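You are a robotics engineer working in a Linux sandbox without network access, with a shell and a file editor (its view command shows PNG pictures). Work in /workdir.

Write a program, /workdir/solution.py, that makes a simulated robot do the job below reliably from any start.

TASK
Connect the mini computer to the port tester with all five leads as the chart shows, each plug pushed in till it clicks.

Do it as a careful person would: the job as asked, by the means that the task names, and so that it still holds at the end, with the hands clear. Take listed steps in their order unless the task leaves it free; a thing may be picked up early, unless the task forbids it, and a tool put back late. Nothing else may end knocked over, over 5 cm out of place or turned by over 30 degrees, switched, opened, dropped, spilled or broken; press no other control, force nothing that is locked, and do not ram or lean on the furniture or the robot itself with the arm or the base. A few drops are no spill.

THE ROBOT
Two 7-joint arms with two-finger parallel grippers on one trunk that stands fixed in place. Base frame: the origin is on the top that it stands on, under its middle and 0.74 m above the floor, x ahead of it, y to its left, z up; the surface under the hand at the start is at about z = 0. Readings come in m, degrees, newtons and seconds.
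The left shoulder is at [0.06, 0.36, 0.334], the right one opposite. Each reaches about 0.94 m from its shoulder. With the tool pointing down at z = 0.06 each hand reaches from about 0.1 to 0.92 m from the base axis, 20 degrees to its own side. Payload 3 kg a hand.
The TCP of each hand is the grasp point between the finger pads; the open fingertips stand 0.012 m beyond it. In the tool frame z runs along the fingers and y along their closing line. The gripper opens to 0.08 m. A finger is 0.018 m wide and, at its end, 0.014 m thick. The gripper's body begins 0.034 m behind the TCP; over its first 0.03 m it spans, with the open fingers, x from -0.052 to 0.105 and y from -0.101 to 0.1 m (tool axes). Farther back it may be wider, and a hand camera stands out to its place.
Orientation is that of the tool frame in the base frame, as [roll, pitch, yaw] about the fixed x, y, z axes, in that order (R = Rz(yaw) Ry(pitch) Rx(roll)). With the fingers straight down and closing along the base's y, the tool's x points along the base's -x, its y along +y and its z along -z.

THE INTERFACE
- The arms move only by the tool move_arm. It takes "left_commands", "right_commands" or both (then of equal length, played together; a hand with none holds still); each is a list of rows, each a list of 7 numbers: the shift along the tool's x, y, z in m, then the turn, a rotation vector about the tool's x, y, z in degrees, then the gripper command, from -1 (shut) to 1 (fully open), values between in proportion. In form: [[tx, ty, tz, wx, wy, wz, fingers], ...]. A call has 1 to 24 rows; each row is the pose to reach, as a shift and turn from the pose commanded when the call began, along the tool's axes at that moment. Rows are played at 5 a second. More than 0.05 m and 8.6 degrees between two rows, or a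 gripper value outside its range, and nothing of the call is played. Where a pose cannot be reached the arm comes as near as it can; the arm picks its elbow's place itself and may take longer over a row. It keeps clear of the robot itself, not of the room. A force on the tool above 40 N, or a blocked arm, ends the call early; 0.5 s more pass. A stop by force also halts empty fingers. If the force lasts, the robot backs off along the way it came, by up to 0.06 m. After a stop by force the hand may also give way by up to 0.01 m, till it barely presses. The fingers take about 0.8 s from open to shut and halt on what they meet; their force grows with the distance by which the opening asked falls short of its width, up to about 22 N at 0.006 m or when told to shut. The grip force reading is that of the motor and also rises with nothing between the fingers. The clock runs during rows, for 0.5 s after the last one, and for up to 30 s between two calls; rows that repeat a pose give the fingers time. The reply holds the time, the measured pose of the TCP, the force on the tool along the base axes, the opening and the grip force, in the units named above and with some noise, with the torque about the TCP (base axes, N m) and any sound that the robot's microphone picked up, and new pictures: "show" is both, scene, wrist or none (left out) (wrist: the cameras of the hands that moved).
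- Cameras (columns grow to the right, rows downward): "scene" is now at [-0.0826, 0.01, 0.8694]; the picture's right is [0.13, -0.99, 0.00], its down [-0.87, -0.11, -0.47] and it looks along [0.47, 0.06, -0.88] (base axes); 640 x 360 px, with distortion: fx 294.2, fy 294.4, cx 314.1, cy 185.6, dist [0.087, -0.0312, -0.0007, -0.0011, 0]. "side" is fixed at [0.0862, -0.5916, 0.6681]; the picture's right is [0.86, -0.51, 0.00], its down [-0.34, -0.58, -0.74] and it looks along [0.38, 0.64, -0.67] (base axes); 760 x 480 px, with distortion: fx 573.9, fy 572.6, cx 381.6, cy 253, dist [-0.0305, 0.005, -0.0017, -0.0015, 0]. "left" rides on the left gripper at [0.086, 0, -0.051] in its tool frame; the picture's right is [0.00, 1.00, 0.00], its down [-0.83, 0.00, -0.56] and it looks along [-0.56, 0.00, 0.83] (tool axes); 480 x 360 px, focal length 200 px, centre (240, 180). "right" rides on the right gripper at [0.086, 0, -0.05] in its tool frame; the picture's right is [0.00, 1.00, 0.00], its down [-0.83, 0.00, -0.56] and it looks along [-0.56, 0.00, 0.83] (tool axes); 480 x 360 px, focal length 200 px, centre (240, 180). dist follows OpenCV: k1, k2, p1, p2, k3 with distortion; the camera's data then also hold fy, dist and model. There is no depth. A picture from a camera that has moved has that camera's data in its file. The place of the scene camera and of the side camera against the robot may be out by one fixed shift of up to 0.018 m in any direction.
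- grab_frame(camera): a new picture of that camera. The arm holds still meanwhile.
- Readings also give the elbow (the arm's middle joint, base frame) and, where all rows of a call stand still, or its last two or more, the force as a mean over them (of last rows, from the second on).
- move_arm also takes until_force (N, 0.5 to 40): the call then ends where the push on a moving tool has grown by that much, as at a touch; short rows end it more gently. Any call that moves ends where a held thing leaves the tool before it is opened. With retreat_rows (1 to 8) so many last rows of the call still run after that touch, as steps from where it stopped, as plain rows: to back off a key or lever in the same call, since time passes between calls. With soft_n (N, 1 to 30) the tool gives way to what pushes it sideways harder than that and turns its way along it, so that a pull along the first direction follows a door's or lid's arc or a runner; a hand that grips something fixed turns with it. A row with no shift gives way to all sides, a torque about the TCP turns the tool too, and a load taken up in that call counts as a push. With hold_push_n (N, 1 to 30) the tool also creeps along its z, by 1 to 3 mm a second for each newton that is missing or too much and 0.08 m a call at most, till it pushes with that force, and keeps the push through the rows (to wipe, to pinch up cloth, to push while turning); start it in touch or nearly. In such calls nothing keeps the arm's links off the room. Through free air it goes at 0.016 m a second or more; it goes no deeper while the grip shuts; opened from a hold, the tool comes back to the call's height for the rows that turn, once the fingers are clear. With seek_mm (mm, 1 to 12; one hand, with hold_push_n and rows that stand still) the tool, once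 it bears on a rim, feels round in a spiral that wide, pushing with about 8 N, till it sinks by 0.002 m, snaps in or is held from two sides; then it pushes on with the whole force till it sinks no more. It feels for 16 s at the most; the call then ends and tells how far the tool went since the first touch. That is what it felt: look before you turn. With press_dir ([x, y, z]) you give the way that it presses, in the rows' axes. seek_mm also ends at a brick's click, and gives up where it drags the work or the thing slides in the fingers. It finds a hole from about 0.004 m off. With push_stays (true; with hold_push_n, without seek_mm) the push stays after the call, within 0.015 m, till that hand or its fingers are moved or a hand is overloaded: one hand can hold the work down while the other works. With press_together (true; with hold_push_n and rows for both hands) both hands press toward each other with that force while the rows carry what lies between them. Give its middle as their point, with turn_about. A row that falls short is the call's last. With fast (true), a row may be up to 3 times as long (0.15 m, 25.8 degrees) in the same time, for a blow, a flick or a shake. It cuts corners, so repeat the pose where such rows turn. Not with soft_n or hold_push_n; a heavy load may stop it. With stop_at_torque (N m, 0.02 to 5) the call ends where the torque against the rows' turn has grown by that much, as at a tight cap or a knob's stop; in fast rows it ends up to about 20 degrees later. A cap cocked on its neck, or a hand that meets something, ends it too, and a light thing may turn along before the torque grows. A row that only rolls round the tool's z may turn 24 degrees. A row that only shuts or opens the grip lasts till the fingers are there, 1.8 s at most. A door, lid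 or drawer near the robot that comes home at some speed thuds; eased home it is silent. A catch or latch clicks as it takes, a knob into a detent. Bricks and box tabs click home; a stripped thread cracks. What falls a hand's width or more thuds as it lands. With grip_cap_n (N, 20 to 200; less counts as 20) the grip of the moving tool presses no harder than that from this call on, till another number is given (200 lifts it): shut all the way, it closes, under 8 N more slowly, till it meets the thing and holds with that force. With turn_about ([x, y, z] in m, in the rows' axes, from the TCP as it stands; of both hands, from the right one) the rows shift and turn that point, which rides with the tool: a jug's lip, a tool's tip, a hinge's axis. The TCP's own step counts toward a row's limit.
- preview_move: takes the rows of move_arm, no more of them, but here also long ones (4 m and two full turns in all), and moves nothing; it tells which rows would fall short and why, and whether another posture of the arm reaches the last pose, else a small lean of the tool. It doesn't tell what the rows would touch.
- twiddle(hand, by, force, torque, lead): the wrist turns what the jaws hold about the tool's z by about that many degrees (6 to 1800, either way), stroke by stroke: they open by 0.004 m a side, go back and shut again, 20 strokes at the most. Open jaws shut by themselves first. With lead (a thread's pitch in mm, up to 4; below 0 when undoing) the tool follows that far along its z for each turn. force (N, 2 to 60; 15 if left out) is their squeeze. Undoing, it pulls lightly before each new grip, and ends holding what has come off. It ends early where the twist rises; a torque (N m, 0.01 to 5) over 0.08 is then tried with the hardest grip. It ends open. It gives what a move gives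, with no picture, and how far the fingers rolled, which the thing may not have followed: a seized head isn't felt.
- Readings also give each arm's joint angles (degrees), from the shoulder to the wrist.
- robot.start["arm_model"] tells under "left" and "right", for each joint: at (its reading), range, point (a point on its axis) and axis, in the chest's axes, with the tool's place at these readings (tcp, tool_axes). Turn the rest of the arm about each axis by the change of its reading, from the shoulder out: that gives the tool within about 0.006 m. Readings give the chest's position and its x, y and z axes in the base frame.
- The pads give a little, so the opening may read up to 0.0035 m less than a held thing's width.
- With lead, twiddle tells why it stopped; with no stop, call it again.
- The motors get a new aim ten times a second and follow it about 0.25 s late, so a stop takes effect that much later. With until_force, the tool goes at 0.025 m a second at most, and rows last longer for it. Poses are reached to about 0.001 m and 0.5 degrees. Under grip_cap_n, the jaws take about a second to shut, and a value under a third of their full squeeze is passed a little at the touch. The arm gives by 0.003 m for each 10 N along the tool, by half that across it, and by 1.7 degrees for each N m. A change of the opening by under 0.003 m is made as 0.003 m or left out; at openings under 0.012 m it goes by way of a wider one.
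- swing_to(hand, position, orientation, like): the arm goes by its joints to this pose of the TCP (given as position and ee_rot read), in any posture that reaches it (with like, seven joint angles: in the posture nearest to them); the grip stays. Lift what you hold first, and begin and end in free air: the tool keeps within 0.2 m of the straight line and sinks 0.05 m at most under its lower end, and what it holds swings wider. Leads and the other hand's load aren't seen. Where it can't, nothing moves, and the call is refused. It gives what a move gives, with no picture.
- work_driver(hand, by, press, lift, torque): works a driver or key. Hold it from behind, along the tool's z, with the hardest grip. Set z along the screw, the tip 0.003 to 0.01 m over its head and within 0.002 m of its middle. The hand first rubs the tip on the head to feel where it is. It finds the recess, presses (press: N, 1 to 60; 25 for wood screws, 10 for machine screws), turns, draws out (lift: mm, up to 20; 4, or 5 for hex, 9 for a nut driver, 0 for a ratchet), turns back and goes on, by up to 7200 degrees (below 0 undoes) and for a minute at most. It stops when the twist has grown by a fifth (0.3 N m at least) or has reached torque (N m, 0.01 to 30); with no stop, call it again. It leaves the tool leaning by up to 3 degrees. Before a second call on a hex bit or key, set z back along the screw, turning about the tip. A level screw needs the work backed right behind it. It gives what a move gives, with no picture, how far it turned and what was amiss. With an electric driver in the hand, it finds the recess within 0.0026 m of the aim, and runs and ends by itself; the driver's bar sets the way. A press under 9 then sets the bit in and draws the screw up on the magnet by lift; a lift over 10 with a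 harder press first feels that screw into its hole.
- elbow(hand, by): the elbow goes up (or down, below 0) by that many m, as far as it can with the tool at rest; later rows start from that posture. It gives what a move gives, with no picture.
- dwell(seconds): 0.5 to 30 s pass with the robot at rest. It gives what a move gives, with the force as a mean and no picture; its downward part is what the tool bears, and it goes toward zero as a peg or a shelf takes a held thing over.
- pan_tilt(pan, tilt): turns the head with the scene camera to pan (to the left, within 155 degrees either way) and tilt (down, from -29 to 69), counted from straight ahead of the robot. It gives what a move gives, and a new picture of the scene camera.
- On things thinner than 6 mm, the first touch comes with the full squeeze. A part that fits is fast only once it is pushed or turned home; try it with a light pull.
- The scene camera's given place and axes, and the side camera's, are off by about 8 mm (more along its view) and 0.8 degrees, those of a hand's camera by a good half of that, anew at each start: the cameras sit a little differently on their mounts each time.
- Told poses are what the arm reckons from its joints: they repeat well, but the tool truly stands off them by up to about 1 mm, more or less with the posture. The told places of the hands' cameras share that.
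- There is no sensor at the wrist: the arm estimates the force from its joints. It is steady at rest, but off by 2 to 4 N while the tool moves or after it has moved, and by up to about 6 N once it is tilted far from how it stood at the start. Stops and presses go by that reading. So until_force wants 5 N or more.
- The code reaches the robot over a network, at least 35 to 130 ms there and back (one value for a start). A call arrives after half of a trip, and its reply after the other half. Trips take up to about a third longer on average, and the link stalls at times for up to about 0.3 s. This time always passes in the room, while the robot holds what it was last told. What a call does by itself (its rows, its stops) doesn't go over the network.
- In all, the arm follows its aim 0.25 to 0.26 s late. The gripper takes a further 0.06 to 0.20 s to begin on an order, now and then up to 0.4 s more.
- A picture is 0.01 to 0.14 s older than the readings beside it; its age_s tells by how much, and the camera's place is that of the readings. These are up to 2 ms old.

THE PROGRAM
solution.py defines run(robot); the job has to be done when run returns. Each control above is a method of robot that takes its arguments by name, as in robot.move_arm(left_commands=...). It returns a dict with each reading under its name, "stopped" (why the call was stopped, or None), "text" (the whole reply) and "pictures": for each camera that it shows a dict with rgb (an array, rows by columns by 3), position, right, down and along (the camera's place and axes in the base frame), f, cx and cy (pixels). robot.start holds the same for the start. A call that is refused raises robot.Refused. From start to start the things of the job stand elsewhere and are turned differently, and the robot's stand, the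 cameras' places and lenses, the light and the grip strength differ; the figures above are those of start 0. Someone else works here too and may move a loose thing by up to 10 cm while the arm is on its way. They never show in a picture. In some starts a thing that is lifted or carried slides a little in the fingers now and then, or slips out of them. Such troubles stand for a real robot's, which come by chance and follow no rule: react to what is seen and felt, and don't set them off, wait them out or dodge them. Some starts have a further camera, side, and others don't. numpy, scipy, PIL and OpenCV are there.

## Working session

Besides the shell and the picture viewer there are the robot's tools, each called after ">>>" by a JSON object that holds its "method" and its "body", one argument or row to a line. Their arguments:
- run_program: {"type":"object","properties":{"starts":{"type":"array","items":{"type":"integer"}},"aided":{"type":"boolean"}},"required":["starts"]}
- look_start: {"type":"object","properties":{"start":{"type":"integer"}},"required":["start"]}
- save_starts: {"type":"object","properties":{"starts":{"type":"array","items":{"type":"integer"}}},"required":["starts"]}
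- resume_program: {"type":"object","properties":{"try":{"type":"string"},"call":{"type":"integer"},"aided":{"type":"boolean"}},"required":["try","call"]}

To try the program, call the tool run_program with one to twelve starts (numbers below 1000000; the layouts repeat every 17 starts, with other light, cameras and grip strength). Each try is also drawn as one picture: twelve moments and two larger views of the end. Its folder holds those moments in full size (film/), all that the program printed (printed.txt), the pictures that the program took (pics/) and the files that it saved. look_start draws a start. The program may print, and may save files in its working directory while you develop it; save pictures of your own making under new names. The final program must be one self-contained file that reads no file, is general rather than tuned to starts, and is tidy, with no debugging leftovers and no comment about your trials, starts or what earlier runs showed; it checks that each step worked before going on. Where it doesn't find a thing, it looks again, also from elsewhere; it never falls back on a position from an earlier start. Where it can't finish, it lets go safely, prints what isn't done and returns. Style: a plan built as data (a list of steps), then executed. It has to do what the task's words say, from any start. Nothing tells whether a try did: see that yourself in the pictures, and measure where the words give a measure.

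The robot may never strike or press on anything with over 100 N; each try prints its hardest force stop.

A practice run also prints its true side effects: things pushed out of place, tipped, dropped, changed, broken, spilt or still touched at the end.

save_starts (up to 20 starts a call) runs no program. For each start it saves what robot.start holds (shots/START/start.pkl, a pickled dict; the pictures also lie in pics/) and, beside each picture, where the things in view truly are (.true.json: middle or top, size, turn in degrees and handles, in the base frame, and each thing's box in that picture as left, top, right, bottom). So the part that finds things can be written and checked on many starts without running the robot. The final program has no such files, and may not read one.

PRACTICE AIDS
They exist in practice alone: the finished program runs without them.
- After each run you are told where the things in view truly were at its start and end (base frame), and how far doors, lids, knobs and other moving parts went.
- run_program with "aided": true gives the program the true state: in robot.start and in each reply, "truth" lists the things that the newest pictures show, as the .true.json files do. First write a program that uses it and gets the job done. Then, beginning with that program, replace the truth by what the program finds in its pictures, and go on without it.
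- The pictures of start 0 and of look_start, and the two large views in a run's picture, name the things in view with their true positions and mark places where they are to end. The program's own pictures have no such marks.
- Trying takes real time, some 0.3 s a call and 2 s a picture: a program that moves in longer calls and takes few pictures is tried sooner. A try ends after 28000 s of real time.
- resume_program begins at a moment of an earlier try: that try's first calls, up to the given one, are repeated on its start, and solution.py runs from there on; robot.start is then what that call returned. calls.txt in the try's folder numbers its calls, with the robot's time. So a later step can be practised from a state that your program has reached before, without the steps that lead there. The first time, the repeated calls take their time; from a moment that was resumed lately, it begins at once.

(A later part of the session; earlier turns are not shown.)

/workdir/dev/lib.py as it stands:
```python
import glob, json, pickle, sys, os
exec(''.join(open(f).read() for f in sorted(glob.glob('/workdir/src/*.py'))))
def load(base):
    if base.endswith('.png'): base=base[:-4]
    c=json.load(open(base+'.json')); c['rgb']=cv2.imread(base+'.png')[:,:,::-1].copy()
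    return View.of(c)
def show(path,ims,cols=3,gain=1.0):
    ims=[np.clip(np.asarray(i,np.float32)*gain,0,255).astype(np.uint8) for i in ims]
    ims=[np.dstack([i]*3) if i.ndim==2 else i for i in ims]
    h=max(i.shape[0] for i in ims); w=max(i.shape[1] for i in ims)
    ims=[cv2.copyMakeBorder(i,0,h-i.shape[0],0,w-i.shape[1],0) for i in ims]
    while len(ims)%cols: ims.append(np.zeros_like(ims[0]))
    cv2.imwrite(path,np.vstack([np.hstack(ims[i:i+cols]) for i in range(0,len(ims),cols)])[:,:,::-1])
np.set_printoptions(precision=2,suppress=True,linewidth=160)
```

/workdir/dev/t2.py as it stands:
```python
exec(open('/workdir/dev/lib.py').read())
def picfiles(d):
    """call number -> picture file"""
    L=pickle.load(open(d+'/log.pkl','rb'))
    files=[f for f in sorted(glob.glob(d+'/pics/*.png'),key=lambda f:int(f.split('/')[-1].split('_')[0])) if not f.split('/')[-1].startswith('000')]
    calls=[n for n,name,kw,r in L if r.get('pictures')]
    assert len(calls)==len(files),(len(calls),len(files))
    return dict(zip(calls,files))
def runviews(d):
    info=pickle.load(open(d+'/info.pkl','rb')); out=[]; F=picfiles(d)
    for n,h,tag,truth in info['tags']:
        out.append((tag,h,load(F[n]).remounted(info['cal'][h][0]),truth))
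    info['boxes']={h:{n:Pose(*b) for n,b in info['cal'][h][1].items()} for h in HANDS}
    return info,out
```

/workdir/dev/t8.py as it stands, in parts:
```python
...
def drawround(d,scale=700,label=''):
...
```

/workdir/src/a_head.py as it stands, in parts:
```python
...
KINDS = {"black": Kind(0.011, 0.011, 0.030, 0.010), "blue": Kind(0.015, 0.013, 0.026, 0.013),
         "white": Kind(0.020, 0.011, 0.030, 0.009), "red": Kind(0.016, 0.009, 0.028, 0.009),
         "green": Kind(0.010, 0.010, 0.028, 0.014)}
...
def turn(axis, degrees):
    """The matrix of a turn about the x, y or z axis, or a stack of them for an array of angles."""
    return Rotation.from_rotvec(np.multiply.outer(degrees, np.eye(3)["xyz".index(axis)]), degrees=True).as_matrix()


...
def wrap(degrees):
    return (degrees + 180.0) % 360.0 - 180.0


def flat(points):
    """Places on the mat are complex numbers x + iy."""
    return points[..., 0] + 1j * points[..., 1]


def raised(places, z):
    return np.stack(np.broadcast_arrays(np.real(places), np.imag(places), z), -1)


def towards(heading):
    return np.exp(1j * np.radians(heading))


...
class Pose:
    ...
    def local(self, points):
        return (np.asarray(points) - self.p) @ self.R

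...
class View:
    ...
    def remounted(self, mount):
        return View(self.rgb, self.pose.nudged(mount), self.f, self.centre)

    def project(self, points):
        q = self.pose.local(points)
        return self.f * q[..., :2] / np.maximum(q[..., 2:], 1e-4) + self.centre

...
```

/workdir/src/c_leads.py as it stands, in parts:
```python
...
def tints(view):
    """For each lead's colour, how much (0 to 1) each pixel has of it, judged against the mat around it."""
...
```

```bash
cd /workdir; cat > dev/lg.py <<'E'
import sys,pickle,numpy as np
L=pickle.load(open(sys.argv[1]+'/log.pkl','rb')); a,b=int(sys.argv[2]),int(sys.argv[3])
for n,name,kw,r in L:
    if not a<=n<=b: continue
    h='left' if 'left_commands' in kw or kw.get('hand')=='left' or kw.get('camera')=='left' else 'right'
    if name=='grab_frame': print(n,'pic',h); continue
    o={k:v for k,v in kw.items() if 'commands' not in k and k not in('hand','like','press_dir','orientation','position')}
    print(n,name[:5],h[0],len(kw.get(h+'_commands',[])),o,(np.array(r[h+'_position'])*1000).round(1),r[h+'_ee_rot'],'F',r[h+'_contact_force'],'w',r[h+'_gripper_width'],'t',r['clock'],r.get('heard',''),(r['stopped'] or '')[8:110],[v for k,v in r.items() if 'first touch' in k] or '', r[h+'_joint angles'] if len(sys.argv)>4 else '')
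E
python dev/lg.py runs/008_start10 196 208; echo; python dev/lg.py runs/008_start1 255 266; echo; for s in 1 7; do grep -v -e touch -e seek -e "'land'" -e pick_up runs/008_start$s/printed.txt | uniq -c | cut -c1-220| head -50; done
```

```text
196 pic right
197 move_ r 5 {} [270.6 286.8  54.2] [-179.9, 11.8, -62.2] F [1.6, -0.7, 1.4] w 0.0308 t 373.0    
198 move_ r 5 {'until_force': 8} [269.4 286.6  31.1] [179.9, 12.5, -62.2] F [2.2, -0.3, 0.8] w 0.0308 t 374.5    
199 move_ r 11 {'until_force': 6} [271.3 286.   14.2] [-180.0, 12.0, -62.3] F [1.2, -0.3, 1.5] w 0.0308 t 377.2    
200 move_ r 2 {} [271.3 286.   14.1] [-180.0, 12.0, -62.3] F [1.2, -0.2, 1.7] w 0.014 t 378.4    
201 move_ r 21 {} [375.8 197.5  69.4] [-179.8, 12.3, 179.9] F [-0.5, -0.8, 1.1] w 0.014 t 383.1    
202 pic right
203 move_ r 10 {'until_force': 8} [397.1 198.2  37.3] [-179.8, 11.8, 179.5] F [-0.4, -2.8, 0.7] w 0.014 t 385.7    
204 move_ r 9 {'until_force': 6} [408.3 197.6  36.5] [179.8, 11.7, -180.0] F [-0.6, -2.0, -2.4] w 0.014 t 388.4  in row 9 (right hand): the force on the tool changed by as much as was asked; the commanded pose now l  
205 move_ r 5 {'hold_push_n': 27, 'seek_mm': 4} [411.9 197.9  37.6] [180.0, 9.8, -179.7] F [-1.4, -3.1, 1.5] w 0.014 t 394.6  in row 5 (right hand): it sank and bears again, or is held from two sides; the commanded pose is now t [[0.0031, 0.0002, 0.0011]] 
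206 move_ r 2 {} [411.9 198.   37.6] [180.0, 9.8, -179.7] F [-0.7, -2.5, 1.3] w 0.0211 t 395.7    
207 move_ r 2 {} [411.6 197.9 114.3] [180.0, 9.8, -179.7] F [0.6, -1.4, 1.0] w 0.0211 t 396.7    
208 move_ r 7 {} [392.4 199.8 250.3] [179.9, -24.7, -179.9] F [1.5, -0.2, 1.0] w 0.0211 t 398.6    

255 pic right
256 move_ r 5 {} [351.7 322.2  54.8] [-179.6, 11.9, -104.9] F [0.6, 0.4, -1.1] w 0.0258 t 485.7    
257 move_ r 5 {'until_force': 8} [351.4 322.8  30.6] [179.9, 11.9, -105.0] F [0.0, 1.1, -0.5] w 0.0258 t 487.2    
258 move_ r 10 {'until_force': 6} [350.9 322.4  15.2] [179.9, 12.4, -104.9] F [-0.8, 0.3, 0.3] w 0.0258 t 489.8    
259 move_ r 2 {} [352.  322.   15.3] [179.9, 12.3, -104.9] F [-0.8, 0.4, -0.5] w 0.0091 t 491.2    
260 move_ r 22 {} [322.9  39.5  72.6] [-179.7, 12.2, -179.7] F [-1.4, 2.7, -0.5] w 0.0091 t 496.1    
261 pic right
262 move_ r 10 {'until_force': 8} [343.6  39.4  40.9] [179.7, 11.9, -179.9] F [-0.4, 1.5, 0.2] w 0.0091 t 498.8    
263 move_ r 10 {'until_force': 6} [355.6  38.5  41.2] [179.7, 11.8, -179.9] F [-1.9, 1.6, -1.3] w 0.0091 t 501.6  in row 10 (right hand): the force on the tool changed by as much as was asked; the commanded pose now   
264 move_ r 5 {'hold_push_n': 27, 'seek_mm': 4} [364.7  40.1  42.8] [-180.0, 10.8, -179.5] F [-3.5, 0.5, -2.5] w 0.0091 t 506.7  in row 5 (right hand): it sank and bears again, or is held from two sides; the commanded pose is now t [[0.0084, 0.0006, 0.0013]] 
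265 move_ r 2 {} [364.7  40.1  42.8] [-180.0, 10.8, -179.5] F [-2.5, 0.5, -2.3] w 0.016 t 507.9    
266 move_ r 2 {} [364.4  40.1 115.3] [-180.0, 10.8, -179.5] F [0.0, 1.1, -3.1] w 0.016 t 508.8    

      1 #0 call 26  white [382. 257.] h84 s1.25 hindrance 0.018
      1 #1 call 37  white [382. 258.] h83 s1.25 hindrance 0.017
      1 ('white', 'computer') there is no way to get at the plug
      1 #2 call 43  white [382. 258.] h83 s1.24 hindrance 0.017
      1 ('white', 'computer') there is no way to get at the plug
      1 #3 call 49  white [382. 258.] h83 s1.25 hindrance 0.017
      1 ('white', 'computer') there is no way to get at the plug
      1 #4 call 57  white [ 328. -264.] h-95 s1.28 hindrance 0.000
      1 #5 call 74  green [ 299. -180.] h-94 s1.29 hindrance 0.033
      1 None the left arm stopped: stopped (left hand): the arm was blocked; the commanded pose is now the measured one
      1 #6 call 93  black [275. 176.] h90 s0.88 hindrance 0.001
      1 ('black', 'computer') the lead resists: stopped in row 10 (right hand): the force on the tool changed by as much as was asked; the commanded pose now lies on the row's line, as far along as the tool got
      1 #7 call 104  blue [234. 142.] h88 s1.28 hindrance 0.000
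      1 #8 call 121  black [275. 176.] h90 s0.86 hindrance 0.001
      1 ('black', 'computer') the lead resists: stopped in row 5 (right hand): the force on the tool passed its limit at 40 N (the readings are from after the stop); the commanded pose is now the measured one
      1 #9 call 132  black [275. 177.] h89 s0.85 hindrance 0.000
      1 #10 call 151  green [ 267. -174.] h-101 s1.29 hindrance 0.011
      1 #11 call 162  green [ 268. -174.] h-100 s1.29 hindrance 0.000
      1 #12 call 181  black [ 260. -238.] h-66 s1.02 hindrance 0.007
      1 #13 call 192  black [ 263. -212.] h-49 s1.02 hindrance 0.000
      1 #14 call 207  blue [ 190. -269.] h-90 s1.21 hindrance 0.038
      1 #15 call 219  blue [ 229. -230.] h-103 s1.29 hindrance 0.000
      1 #16 call 238  red [146. 175.] h100 s1.29 hindrance 0.000
      1 #17 call 255  green [352. 326.] h75 s1.31 hindrance 0.000
      1 #18 call 270  red [ 254. -300.] h-106 s1.18 hindrance 0.002
      1 #19 call 285  red [ 263. -302.] h-98 s1.27 hindrance 0.000
      1 #20 call 304  white [402. 336.] h69 s1.25 hindrance 0.000
      1 All five leads are connected.
      1 real 1027 s {'swing_to': (20, 53), 'move_arm': (217, 857), 'grab_frame': (80, 85)}
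      1 #0 call 28  red [412. -99.] h-81 s1.28 hindrance 0.089
      1 ('red', 'tester') there is no way to get at the plug
      1 #1 call 34  red [412. -99.] h-80 s1.27 hindrance 0.088
      1 #2 call 47  red [412. -99.] h-80 s1.29 hindrance 0.078
      1 ('red', 'tester') there is no way to get at the plug
      1 #3 call 53  red [412. -99.] h-82 s1.29 hindrance 0.079
      1 ('red', 'tester') there is no way to get at the plug
      1 #4 call 59  white [ 371. -197.] h-87 s1.28 hindrance 0.027
      1 #5 call 72  white [381. 314.] h87 s1.24 hindrance 0.000
      1 #6 call 89  black [322. 202.] h93 s0.89 hindrance 0.000
      1 #7 call 108  black [ 322. -206.] h-82 s1.04 hindrance 0.004
      1 #8 call 119  black [ 307. -194.] h-71 s1.05 hindrance 0.004
      1 #9 call 133  white [ 345. -183.] h-51 s1.29 hindrance 0.012
      1 #10 call 148  white [ 316. -117.] h-45 s1.29 hindrance 0.009
      1 ('white', 'tester') the lead resists: stopped in row 11 (left hand): the arm was blocked (arm near the robot's body); the commanded pose is now the measured one
      1 #11 call 159  white [300. -94.] h-27 s1.29 hindrance 0.006
      1 #12 call 170  white [300. -95.] h-25 s1.29 hindrance 0.000
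      1 #13 call 181  white [300. -97.] h-17 s1.28 hindrance 0.005
      1 #14 call 192  white [301. -97.] h-17 s1.29 hindrance 0.011
      1 #15 call 207  white [301. -97.] h-16 s1.28 hindrance 0.011
      1 #16 call 218  white [301. -97.] h-16 s1.29 hindrance 0.002
      1 #17 call 229  white [299. -99.] h-15 s1.29 hindrance 0.005
      1 ('green', 'computer') swing_to was refused: it found no way there; nothing moved
      1 #18 call 259  green [272. 313.] h67 s1.29 hindrance 0.000
      1 #19 call 278  white [ 269. -183.] h-50 s1.29 hindrance 0.009
      1 #20 call 292  white [ 269. -184.] h-55 s1.29 hindrance 0.007
      1 #21 call 306  white [ 267. -107.] h-27 s1.30 hindrance 0.008
      1 ('white', 'tester') the lead resists: stopped in row 7 (left hand): the force on the tool passed its limit at 40 N (the readings are from after the stop); the commanded pose is now the measured one
      1 #22 call 321  white [ 267. -108.] h-25 s1.30 hindrance 0.011
      1 #23 call 336  white [ 246. -147.] h-41 s1.31 hindrance 0.012
      1 #24 call 351  white [ 230. -139.] h-40 s1.30 hindrance 0.013
      1 #25 call 366  white [ 229. -139.] h-40 s1.30 hindrance 0.006
      1 #26 call 375  blue [183. 243.] h78 s1.22 hindrance 0.016
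      1 #27 call 390  blue [205. 234.] h73 s1.25 hindrance 0.017
      1 #28 call 399  blue [237. 224.] h65 s1.24 hindrance 0.006
      1 #29 call 410  blue [263. 224.] h75 s1.17 hindrance 0.011
      1 #30 call 425  blue [263. 225.] h74 s1.28 hindrance 0.000
     13 None swing_to was refused: it found no way there; nothing moved
      1 #31 call 600  white [220. -55.] h-30 s1.30 hindrance 0.009
      1 #32 call 614  white [220. -54.] h-30 s1.30 hindrance 0.004
      1 BUDGET
      1 real 1504 s {'swing_to': (40, 85), 'move_arm': (391, 1158), 'grab_frame': (187, 166)}
```

```bash
cd /workdir; cat > dev/rd.py <<'E'
import sys
__name__='x'
exec(open('/workdir/dev/t8.py').read())
d=sys.argv[1]; R=pickle.load(open(d+'/info.pkl','rb'))['rounds']
a,b=(int(sys.argv[2]),int(sys.argv[3])) if len(sys.argv)>2 else (0,99)
sel=[(i,r) for i,r in enumerate(R) if a<=i<=b]
cols=3 if len(sel)>8 else 2
show('/workdir/v/a.png',[drawround(r,470 if cols==3 else 700,'#%d'%i) for i,r in sel],cols)
E
python dev/rd.py runs/008_start7 0 29
```

```text
(no output)
```

View /workdir/v/a.png

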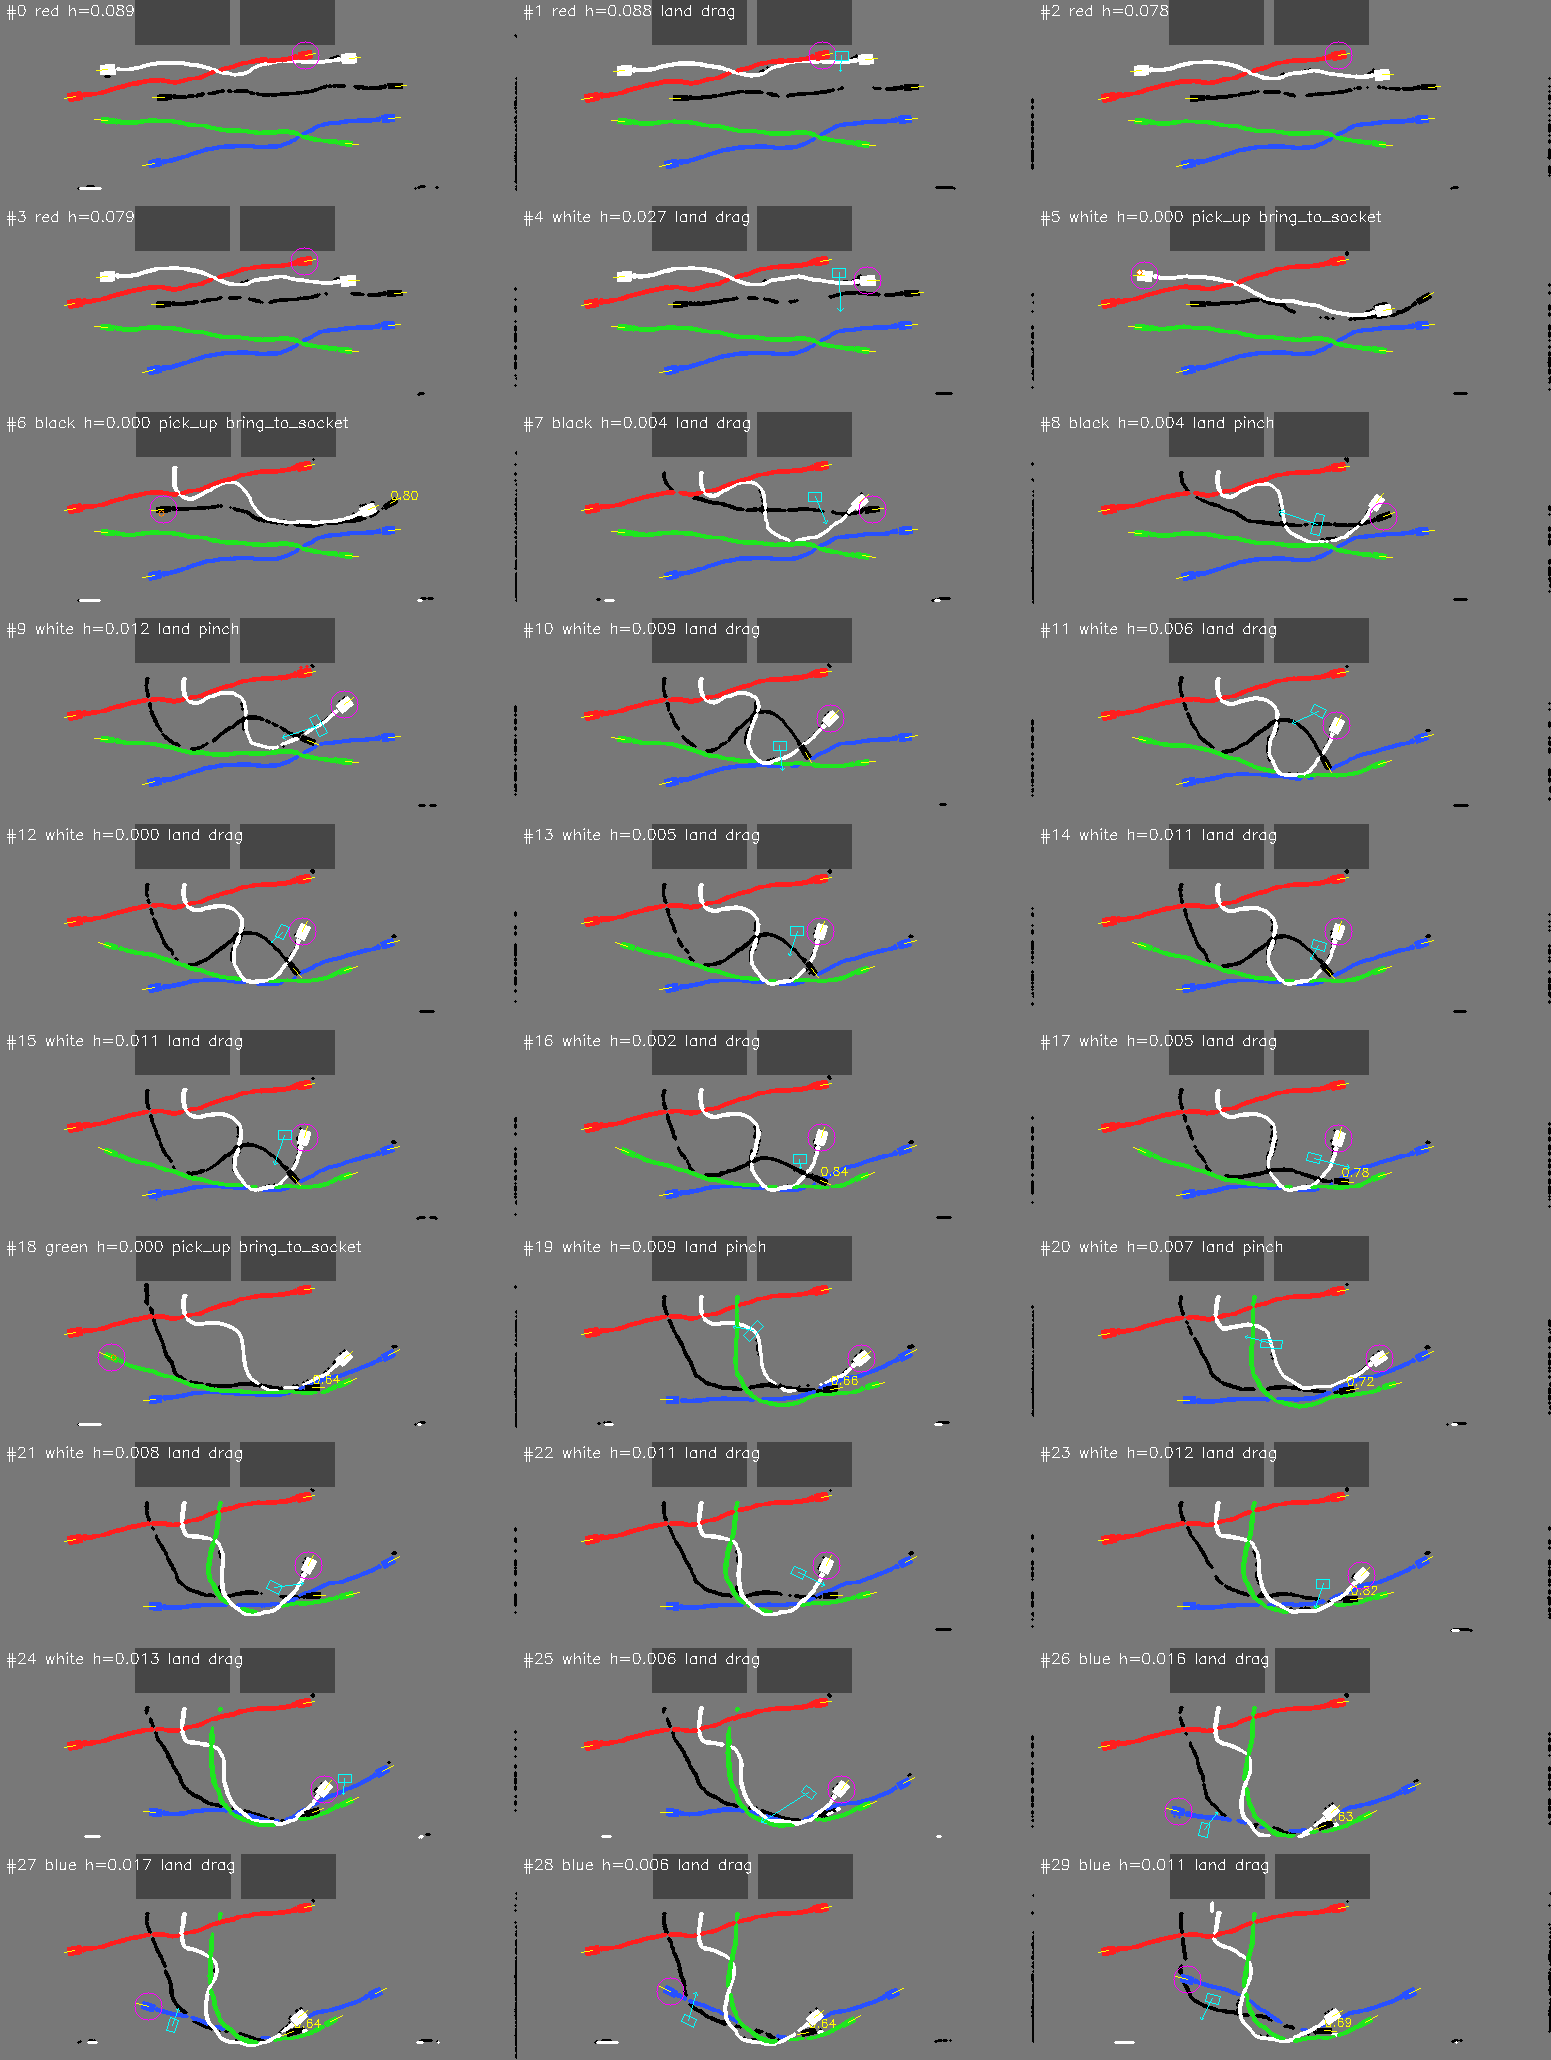

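```bash
cd /workdir; cat > dev/t9.py <<'E'
import sys
exec(open('/workdir/dev/t2.py').read())
def opened(d):
    info=pickle.load(open(d+'/info.pkl','rb')); L=pickle.load(open(d+'/log.pkl','rb')); F=picfiles(d)
    C={n:(kw,r) for n,name,kw,r in L}
    def view(n): return load(F[n]).remounted(info['cal'][C[n][0]['camera']][0])
    return info,C,F,view
def truepose(t):
    c=t['name'].split()[0]; k=KINDS[c]
    return Pose(np.array(t['centre'])-raised(k.nose/2*towards(t['yaw']+90),0),turn('z',t['yaw']+90))
if __name__=='__main__':
    info,C,F,view=opened(sys.argv[1]); ims=[]
    for i in map(int,sys.argv[2:]):
        r=info['rounds'][i]; v=view(r['n']); t=tints(v); u,w=v.project(r['plug'][1]).astype(int)
        crop=lambda a:cv2.resize(a[max(w-50,0):w+50,max(u-60,0):u+60],None,fx=4,fy=4,interpolation=cv2.INTER_NEAREST)
        ims+=[crop(v.rgb*1.3),crop(t['black']*255),crop(t[r['plug'][0]]*255)]
    show('/workdir/v/a.png',ims,3)
E
python dev/t9.py runs/008_start7 13 14 23 ; python dev/lg.py runs/008_start7 148 153 j;  python dev/lg.py runs/008_start7 306 312 j; python dev/lg.py runs/008_start1 74 100 j; python dev/lg.py runs/008_start1 121 127 j
```

```text
148 pic left
149 move_ l 10 {} [253.4  -9.1  55.6] [179.9, 20.1, -179.8] F [0.8, -1.9, 1.2] w 0.0 t 289.4    [125.1, 27.7, -48.7, 155.3, 15.2, 2.4, 65.6]
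150 move_ l 5 {'until_force': 8} [254.5  -9.4  31. ] [179.8, 20.1, -179.8] F [0.8, -1.1, 0.8] w 0.0 t 291.0    [117.3, 31.0, -40.6, 153.7, 16.0, -1.2, 65.8]
151 move_ l 10 {'until_force': 6} [253.9  -8.6  16. ] [179.9, 19.8, 179.9] F [1.2, -1.3, 0.7] w 0.0 t 293.6    [112.7, 32.9, -36.0, 152.9, 15.9, -3.5, 65.8]
152 move_ l 11 {'until_force': 9} [207.3 -13.4  15.9] [179.9, 19.8, 179.9] F [1.3, -0.5, 1.0] w 0.0 t 296.5  in row 11 (left hand): the arm was blocked (arm near the robot's body); the commanded pose is now the   [122.5, 32.7, -37.7, 154.2, 19.3, -1.4, 70.1]
153 move_ l 3 {} [207.2 -13.7 115.1] [-180.0, 19.6, 179.8] F [1.4, -0.7, 0.1] w 0.0 t 297.7    [161.5, 23.5, -79.2, 159.1, 14.7, 14.3, 69.4]
306 pic left
307 move_ l 3 {} [ 261.8 -104.7  199.8] [179.9, 11.7, 154.0] F [1.5, -1.6, 0.3] w 0.0 t 590.7    [111.2, 2.3, -43.7, 141.1, -13.0, 29.1, 52.6]
308 swing l 0 {} [220.8 -34.7 199.8] [180.0, -0.2, -27.0] F [0.4, -1.2, 0.8] w 0.0 t 596.0    [69.1, -8.2, -1.2, 150.3, -0.5, 37.9, -138.7]
309 move_ l 7 {} [219.5 -33.4  53.5] [-179.8, 0.0, -27.0] F [0.7, -1.4, 0.8] w 0.0 t 598.1    [67.5, 16.1, 0.3, 150.3, -0.8, 13.7, -138.4]
310 move_ l 5 {'until_force': 8} [220.8 -34.7  29. ] [179.9, 0.4, -27.0] F [0.2, -1.2, 1.6] w 0.0 t 599.8    [66.1, 21.0, 1.4, 148.8, -0.7, 10.5, -138.9]
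311 move_ l 11 {'until_force': 6} [220.3 -34.8  12.5] [179.8, -0.2, -27.0] F [0.3, -1.4, 1.9] w 0.0 t 602.6    [67.0, 24.1, 0.5, 148.2, -1.7, 7.4, -137.8]
312 move_ l 13 {'until_force': 9} [222.7 -56.5  14.9] [-180.0, 0.0, -27.0] F [0.2, 0.0, 2.3] w 0.0 t 604.5  in row 7 (left hand): the force on the tool passed its limit at 40 N (the readings are from after the   [67.3, 25.2, 0.9, 144.4, -2.0, 10.3, -136.9]
74 pic left
75 move_ l 16 {} [ 318.2 -143.9   54.9] [-180.0, 19.9, -180.0] F [-0.7, -1.0, -0.2] w 0.0 t 138.5    [121.8, 48.9, -50.2, 124.9, 44.4, 22.6, 42.5]
76 move_ l 5 {'until_force': 8} [ 317.6 -143.2   31.9] [-180.0, 19.9, -179.9] F [-1.7, -0.7, 1.3] w 0.0 t 140.1    [118.6, 50.3, -46.2, 123.9, 44.6, 19.9, 42.9]
77 move_ l 11 {'until_force': 6} [ 317.3 -144.    15.7] [-180.0, 19.9, -180.0] F [-0.7, -0.1, 0.4] w 0.0 t 142.8    [114.0, 49.9, -41.6, 123.3, 39.8, 16.8, 46.4]
78 move_ l 11 {'until_force': 9} [ 267.3 -124.2   15.4] [-180.0, 19.9, -179.9] F [0.1, -0.9, 0.5] w 0.0 t 145.6    [119.7, 45.8, -41.0, 130.7, 36.9, 13.6, 52.6]
79 move_ l 3 {} [ 267.3 -124.7  114.9] [-180.0, 19.9, -180.0] F [-1.0, 0.1, -0.6] w 0.0 t 146.9    [134.6, 35.9, -59.3, 135.3, 27.4, 23.6, 56.5]
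80 move_ l 8 {} [ 339.6 -199.6  250.5] [-179.9, -24.8, 179.8] F [-1.3, 2.0, 0.8] w 0.0 t 149.1    [93.0, 33.3, -44.4, 92.7, 41.6, 83.6, 37.4]
81 pic left
82 move_ l 12 {} [338.  191.2 247.4] [-180.0, -25.1, 179.7] F [-1.4, 1.2, 0.6] w 0.0 t 152.0  in row 12 (left hand): the arm was blocked (forearm on something outside); the commanded pose is now t  [81.7, -32.1, -55.3, 149.4, -12.2, 72.4, 41.4]
83 swing l 0 {} [338.8 192.5 249.1] [-180.0, -25.0, 179.8] F [-0.8, 0.9, 0.4] w 0.0 t 152.9  (left hand): the arm was blocked; the commanded pose is now the measured one  [81.2, -32.0, -55.0, 149.2, -12.1, 72.8, 41.3]
84 move_ l 3 {} [338.3 193.5 248.5] [179.8, -25.1, 179.6] F [-1.3, 1.8, -0.1] w 0.0 t 153.8  in row 2 (left hand): the arm was blocked (forearm on something outside); the commanded pose is now th  [81.1, -32.0, -54.9, 149.3, -12.3, 72.9, 41.1]
85 swing l 0 {} [340.  199.7 250.1] [-179.9, -24.9, 179.9] F [-1.3, 1.9, 1.1] w 0.0 t 155.6    [45.5, -20.6, -21.1, 149.9, 4.1, 71.8, 25.0]
86 move_ l 3 {} [340.  199.8 250.2] [-179.9, -24.9, 179.9] F [-1.2, 1.9, 1.0] w 0.0 t 156.8    [45.6, -20.6, -21.2, 149.9, 4.0, 71.8, 25.1]
87 pic left
88 move_ l 12 {} [ 341.  -199.6  248.1] [179.9, -25.0, 180.0] F [-0.4, 1.8, 0.5] w 0.0 t 159.8    [61.9, 26.1, -5.4, 94.0, 23.8, 75.7, 47.6]
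89 pic left
90 swing l 0 {} [359.3 420.5 550.3] [-179.9, 0.0, 179.8] F [0.8, -0.3, -0.6] w 0.0 t 163.1    [-10.7, -42.3, -0.5, 124.5, -0.2, 97.8, -11.3]
91 swing r 0 {} [274.3 165.3 200.1] [-180.0, 11.9, -89.0] F [0.3, -0.2, -0.8] w 0.0 t 166.2    [71.2, 9.8, -3.8, 130.8, 11.1, 29.0, -32.6]
92 move_ r 5 {} [274.3 166.3 114.6] [179.9, 12.2, -89.5] F [-0.6, 0.7, -0.4] w 0.0 t 167.8    [68.7, 20.7, -0.3, 130.9, 15.6, 17.8, -36.5]
93 pic right
94 move_ r 16 {} [242.5 226.7  53.2] [-179.9, 0.0, -179.9] F [-0.3, 1.0, -0.6] w 0.0 t 173.0    [82.8, 36.5, -10.0, 111.6, 10.9, 32.8, 65.4]
95 move_ r 5 {'until_force': 8} [241.8 227.4  29.1] [-179.9, 0.0, -179.9] F [0.2, 0.1, 0.1] w 0.0 t 174.5    [82.3, 39.6, -9.2, 110.7, 11.4, 30.7, 65.2]
96 move_ r 11 {'until_force': 6} [241.8 226.5  13.2] [-179.9, 0.1, -179.8] F [-0.7, 0.7, 1.3] w 0.0 t 177.3    [81.9, 41.6, -8.7, 110.1, 11.7, 29.3, 64.9]
97 move_ r 15 {'until_force': 9} [280.7 218.3  13.4] [-179.9, 0.1, -179.9] F [1.8, 1.3, -1.0] w 0.0 t 179.9  in row 10 (right hand): the force on the tool changed by as much as was asked; the commanded pose now   [78.1, 42.2, -8.7, 108.8, 11.6, 29.9, 61.4]
98 move_ r 3 {} [280.4 218.2 114.5] [179.9, 0.2, -179.8] F [1.2, 0.9, -1.8] w 0.0 t 181.0    [79.7, 29.7, -10.9, 112.1, 8.4, 38.8, 63.5]
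99 move_ r 6 {} [341.1 200.  249.9] [179.9, -25.2, 179.8] F [-0.1, 1.4, -2.4] w 0.0 t 182.8    [61.8, 26.0, -5.4, 93.9, 24.0, 75.9, 47.7]
100 pic right
121 pic right
122 move_ r 7 {} [294.  254.7  53.4] [-179.8, -0.1, -89.7] F [-1.2, 1.0, -0.8] w 0.0 t 225.6    [94.2, 46.1, -27.4, 99.8, 29.7, 41.5, -38.9]
123 move_ r 5 {'until_force': 8} [295.2 255.6  29. ] [179.7, 0.0, -89.7] F [-1.5, 0.5, -0.6] w 0.0 t 227.1    [92.4, 48.8, -25.4, 98.4, 30.7, 39.9, -39.8]
124 move_ r 11 {'until_force': 6} [294.2 254.1  13.5] [-179.9, -0.1, -89.7] F [-0.5, -0.1, 1.7] w 0.0 t 229.9    [92.1, 50.4, -24.6, 98.1, 30.9, 38.4, -39.6]
125 move_ r 8 {'until_force': 9} [308.8 251.2  14.9] [-179.9, 0.0, -89.7] F [-0.2, 0.9, -2.0] w 0.0 t 231.3  in row 5 (right hand): the force on the tool passed its limit at 40 N (the readings are from after the  [90.6, 50.5, -24.5, 97.5, 30.6, 38.7, -40.7]
126 move_ r 3 {} [308.5 251.8 113.5] [-179.9, 0.0, -89.7] F [-0.7, 1.6, -3.4] w 0.0 t 232.5    [94.3, 39.7, -29.6, 100.7, 25.6, 46.4, -37.9]
127 move_ r 14 {} [341.7 200.2 250.3] [179.9, -24.9, -179.9] F [0.7, 2.0, -2.0] w 0.0 t 235.9    [91.1, 32.9, -42.2, 92.3, 40.7, 83.3, 37.9]
```

View /workdir/v/a.png

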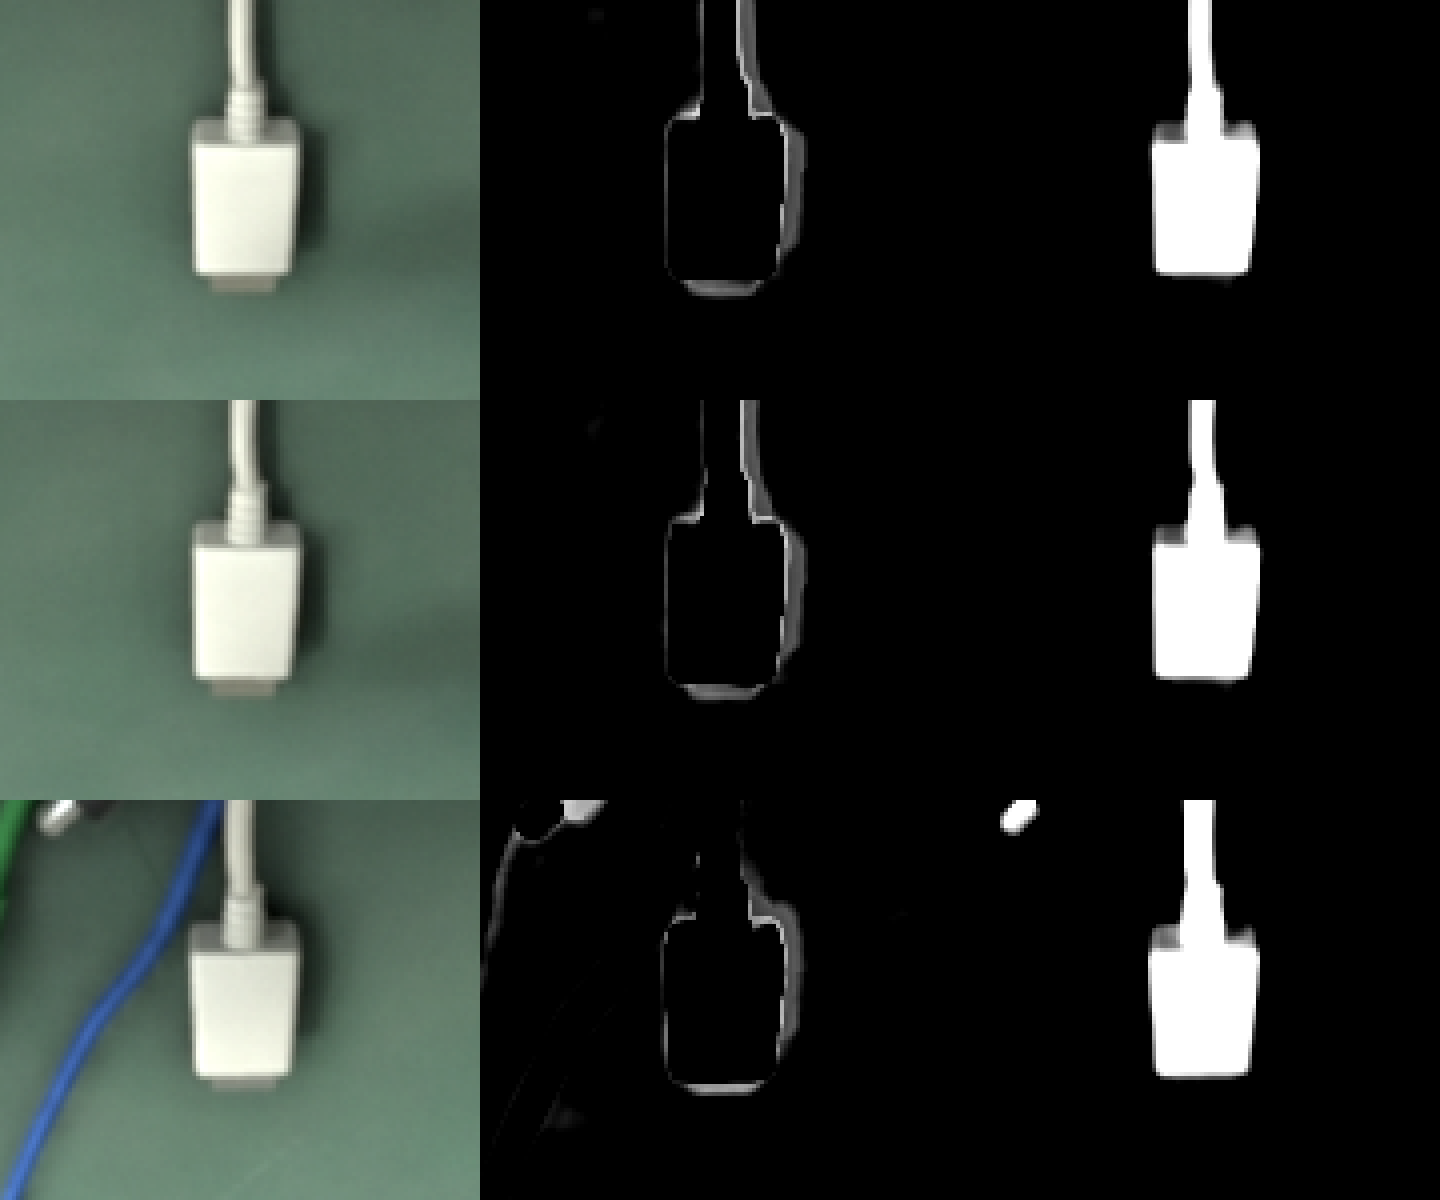

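```bash
cd /workdir; cat > dev/st.py <<'E'
import sys
__name__='x'
exec(open('/workdir/dev/t9.py').read())
E=[]
for d in sys.argv[1:]:
    info,C,F,view=opened(d); R=info['rounds']
    for i,r in enumerate(R):
        end=R[i+1]['n'] if i+1<len(R) else 10**9
        acts=[a for a,k in r['steps']]
        if acts[:1]==['pick_up']:
            T=[t for t in C[r['n']][1].get('truth',[]) if t['name']==r['plug'][0]+' plug']
            if T:
                t=min(T,key=lambda t:np.linalg.norm(t['centre']-r['plug'][1])); tp=truepose(t)
                E.append((r['plug'][0],*(tp.local(r['plug'][1])[:2]*1000),wrap(r['plug'][2]-tp.heading),t['tilt'],t['centre'][2]*1000))
        if 'drag' in acts:
            p,Rm=r['steps'][0][1]['pose']; sh=[k['shift'] for a,k in r['steps'] if a=='drag'][0]
            hd=np.degrees(np.angle(flat(Rm[:,1])))-90; lean=np.degrees(np.arcsin((flat(Rm[:,2])/towards(hd)).real))
            ns=[n for n in C if r['n']<n<end and C[n][0].get('until_force')==9]
            if not ns: print(d[-2:],i,'not dragged'); continue
            kw,rep=C[ns[0]]; h='left' if 'left_commands' in kw else 'right'
            if rep['stopped'] or 'pinch' in acts: print(d[-2:],i,acts[1],'lean %d rel %d len %d'%(lean,wrap(np.degrees(np.angle(sh))-hd),abs(sh)*1000),'z %.1f %.1f'%((C[ns[0]-1][1][h+'_position'][2]-p[2])*1000,(rep[h+'_position'][2]-p[2])*1000),C[ns[0]-1][1][h+'_gripper_width'],(rep['stopped'] or '')[25:90])
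            else: print(d[-2:],i,'ok lean %d rel %d'%(lean,wrap(np.degrees(np.angle(sh))-hd)),end='; ')
print()
for c in KINDS:
    e=np.array([x[1:] for x in E if x[0]==c]); 
    if len(e): print(c,'along',e[:,0].round(1),'lat',e[:,1].round(1),'head',e[:,2].round(0),'tilt',e[:,3],'z',e[:,4])
E
python dev/st.py runs/008_*; python dev/rd.py runs/008_start5
```

```text
t1 0 ok lean 19 rel 171; t1 5 ok lean 19 rel 158; t1 6 drag lean 0 rel -11 len 74 z 0.2 0.4 0.0 hand): the force on the tool changed by as much as was asked; the
t1 8 drag lean 0 rel -100 len 38 z 0.5 1.9 0.0 and): the force on the tool passed its limit at 40 N (the reading
t1 10 ok lean 19 rel -153; t1 12 ok lean 0 rel 46; t1 14 ok lean 0 rel 133; t1 18 ok lean 0 rel -154; 10 0 ok lean 19 rel 151; 10 1 ok lean 19 rel 160; 10 2 ok lean 19 rel -167; 10 8 ok lean 0 rel 75; 10 10 ok lean 0 rel -108; 15 0 pinch lean 0 rel 10 len 142 z 9.3 10.2 0.0027 
15 1 ok lean 19 rel 168; 15 2 ok lean 19 rel 170; t5 0 ok lean 0 rel -169; t5 3 ok lean -29 rel 22; t5 5 ok lean -29 rel 0; t5 6 ok lean 19 rel -171; t5 7 ok lean 19 rel -152; t5 8 ok lean 0 rel -104; t5 10 ok lean 0 rel -93; t5 12 ok lean -29 rel 15; t5 13 not dragged
t5 14 not dragged
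t5 15 pinch lean 0 rel 156 len 113 z 9.8 10.8 0.0028 
t5 18 ok lean 0 rel -153; t5 21 ok lean 0 rel -38; t5 22 ok lean 0 rel -162; t5 24 pinch lean 0 rel 165 len 87 z 9.4 9.7 0.0026 
t5 25 not dragged
t5 26 ok lean 0 rel -103; t7 1 ok lean -29 rel -4; t7 4 ok lean 19 rel -178; t7 7 ok lean 19 rel -156; t7 8 pinch lean 0 rel 178 len 86 z 11.0 10.2 0.0027 
t7 9 pinch lean 0 rel 168 len 79 z 9.8 10.8 0.0029 
t7 10 drag lean 19 rel -174 len 52 z 0.6 0.5 0.0 and): the arm was blocked (arm near the robot's body); the comman
t7 11 ok lean 0 rel 143; t7 12 ok lean 0 rel -109; t7 13 ok lean 19 rel 162; t7 14 ok lean 0 rel -15; t7 15 ok lean 19 rel 161; t7 16 ok lean 19 rel -178; t7 17 ok lean 0 rel 90; t7 19 pinch lean 0 rel 30 len 43 z 9.9 9.7 0.0027 
t7 20 pinch lean 0 rel 78 len 57 z 9.3 10.0 0.0029 
t7 21 drag lean 0 rel 123 len 62 z -0.5 1.9 0.0 nd): the force on the tool passed its limit at 40 N (the readings
t7 22 ok lean 0 rel 88; t7 23 ok lean 19 rel 162; t7 24 ok lean 19 rel 177; t7 25 ok lean 0 rel 161; t7 26 ok lean 0 rel -115; t7 27 ok lean 0 rel -94; t7 28 ok lean 0 rel 10; t7 29 ok lean 0 rel 167; t7 31 ok lean 19 rel 151; t7 32 ok lean 19 rel -177; t9 0 ok lean 19 rel 171; t9 1 ok lean 0 rel -153; t9 2 ok lean 19 rel 171; t9 4 ok lean 0 rel 22; t9 8 ok lean 0 rel -153; t9 9 ok lean 0 rel -166; t9 12 ok lean 19 rel 171; t9 14 ok lean 0 rel 43; t9 15 ok lean -29 rel 9; t9 18 not dragged
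t9 19 ok lean 0 rel -178; 
black along [ 5.   1.3 -0.9  2.1  1.4  0.9  0.3  0.4 -0.4] lat [-0.  -2.2 -2.3 -0.8  0.5 -0.4 -0.2  1.4  1.1] head [-1. -0.  1.  1.  0.  1.  0. -0. -0.] tilt [90. 90. 90. 90. 90. 90. 90. 90. 90.] z [6. 6. 6. 6. 6. 6. 6. 6. 6.]
blue along [ 0.1 -0.3  1.4 -1.4 -1.2  0.5 -0.4 -0.8  0.6] lat [-0.9 -2.3 -0.3 -1.5  0.  -1.4 -0.8  0.8  1.8] head [ 0.  1.  0. -0. -0. -1. -1.  0. -0.] tilt [90. 90. 90. 89. 90. 90. 90. 90. 90.] z [7. 7. 7. 7. 7. 7. 7. 7. 7.]
white along [ 5.7  1.1  0.8  7.6 -0.   0.6 -0.2  0.9  2. ] lat [-2.3 -0.6 -1.9 -1.1 -1.  -0.2 -0.3  1.4  1.6] head [ 1.  1.  0. -0.  0. -0.  0.  1. -0.] tilt [90. 90. 90. 90. 90. 90. 90. 90. 90.] z [6. 6. 6. 6. 6. 6. 6. 6. 6.]
red along [0.2 0.9 0.3 2.  1.1 0.5 1.2 0.5] lat [ 0.1 -2.1 -2.1 -1.2 -1.2  0.4  1.4  0.9] head [ 0.  0. -1.  0. -1.  1. -1. -0.] tilt [90. 90. 90. 90. 90. 90. 90. 90.] z [5. 5. 5. 5. 5. 5. 5. 5.]
green along [ 1.1  1.1  1.5  1.4  0.1  1.8 -0.3  0.2  0.7] lat [-2.4  0.2 -1.2 -1.5  0.3 -0.5 -1.5  0.9  1.8] head [ 1.  0. -0. -1.  1. -0. -0.  0. -1.] tilt [90. 90. 90. 90. 90. 90. 90. 90. 90.] z [5. 5. 5. 5. 5. 5. 5. 5. 5.]
```

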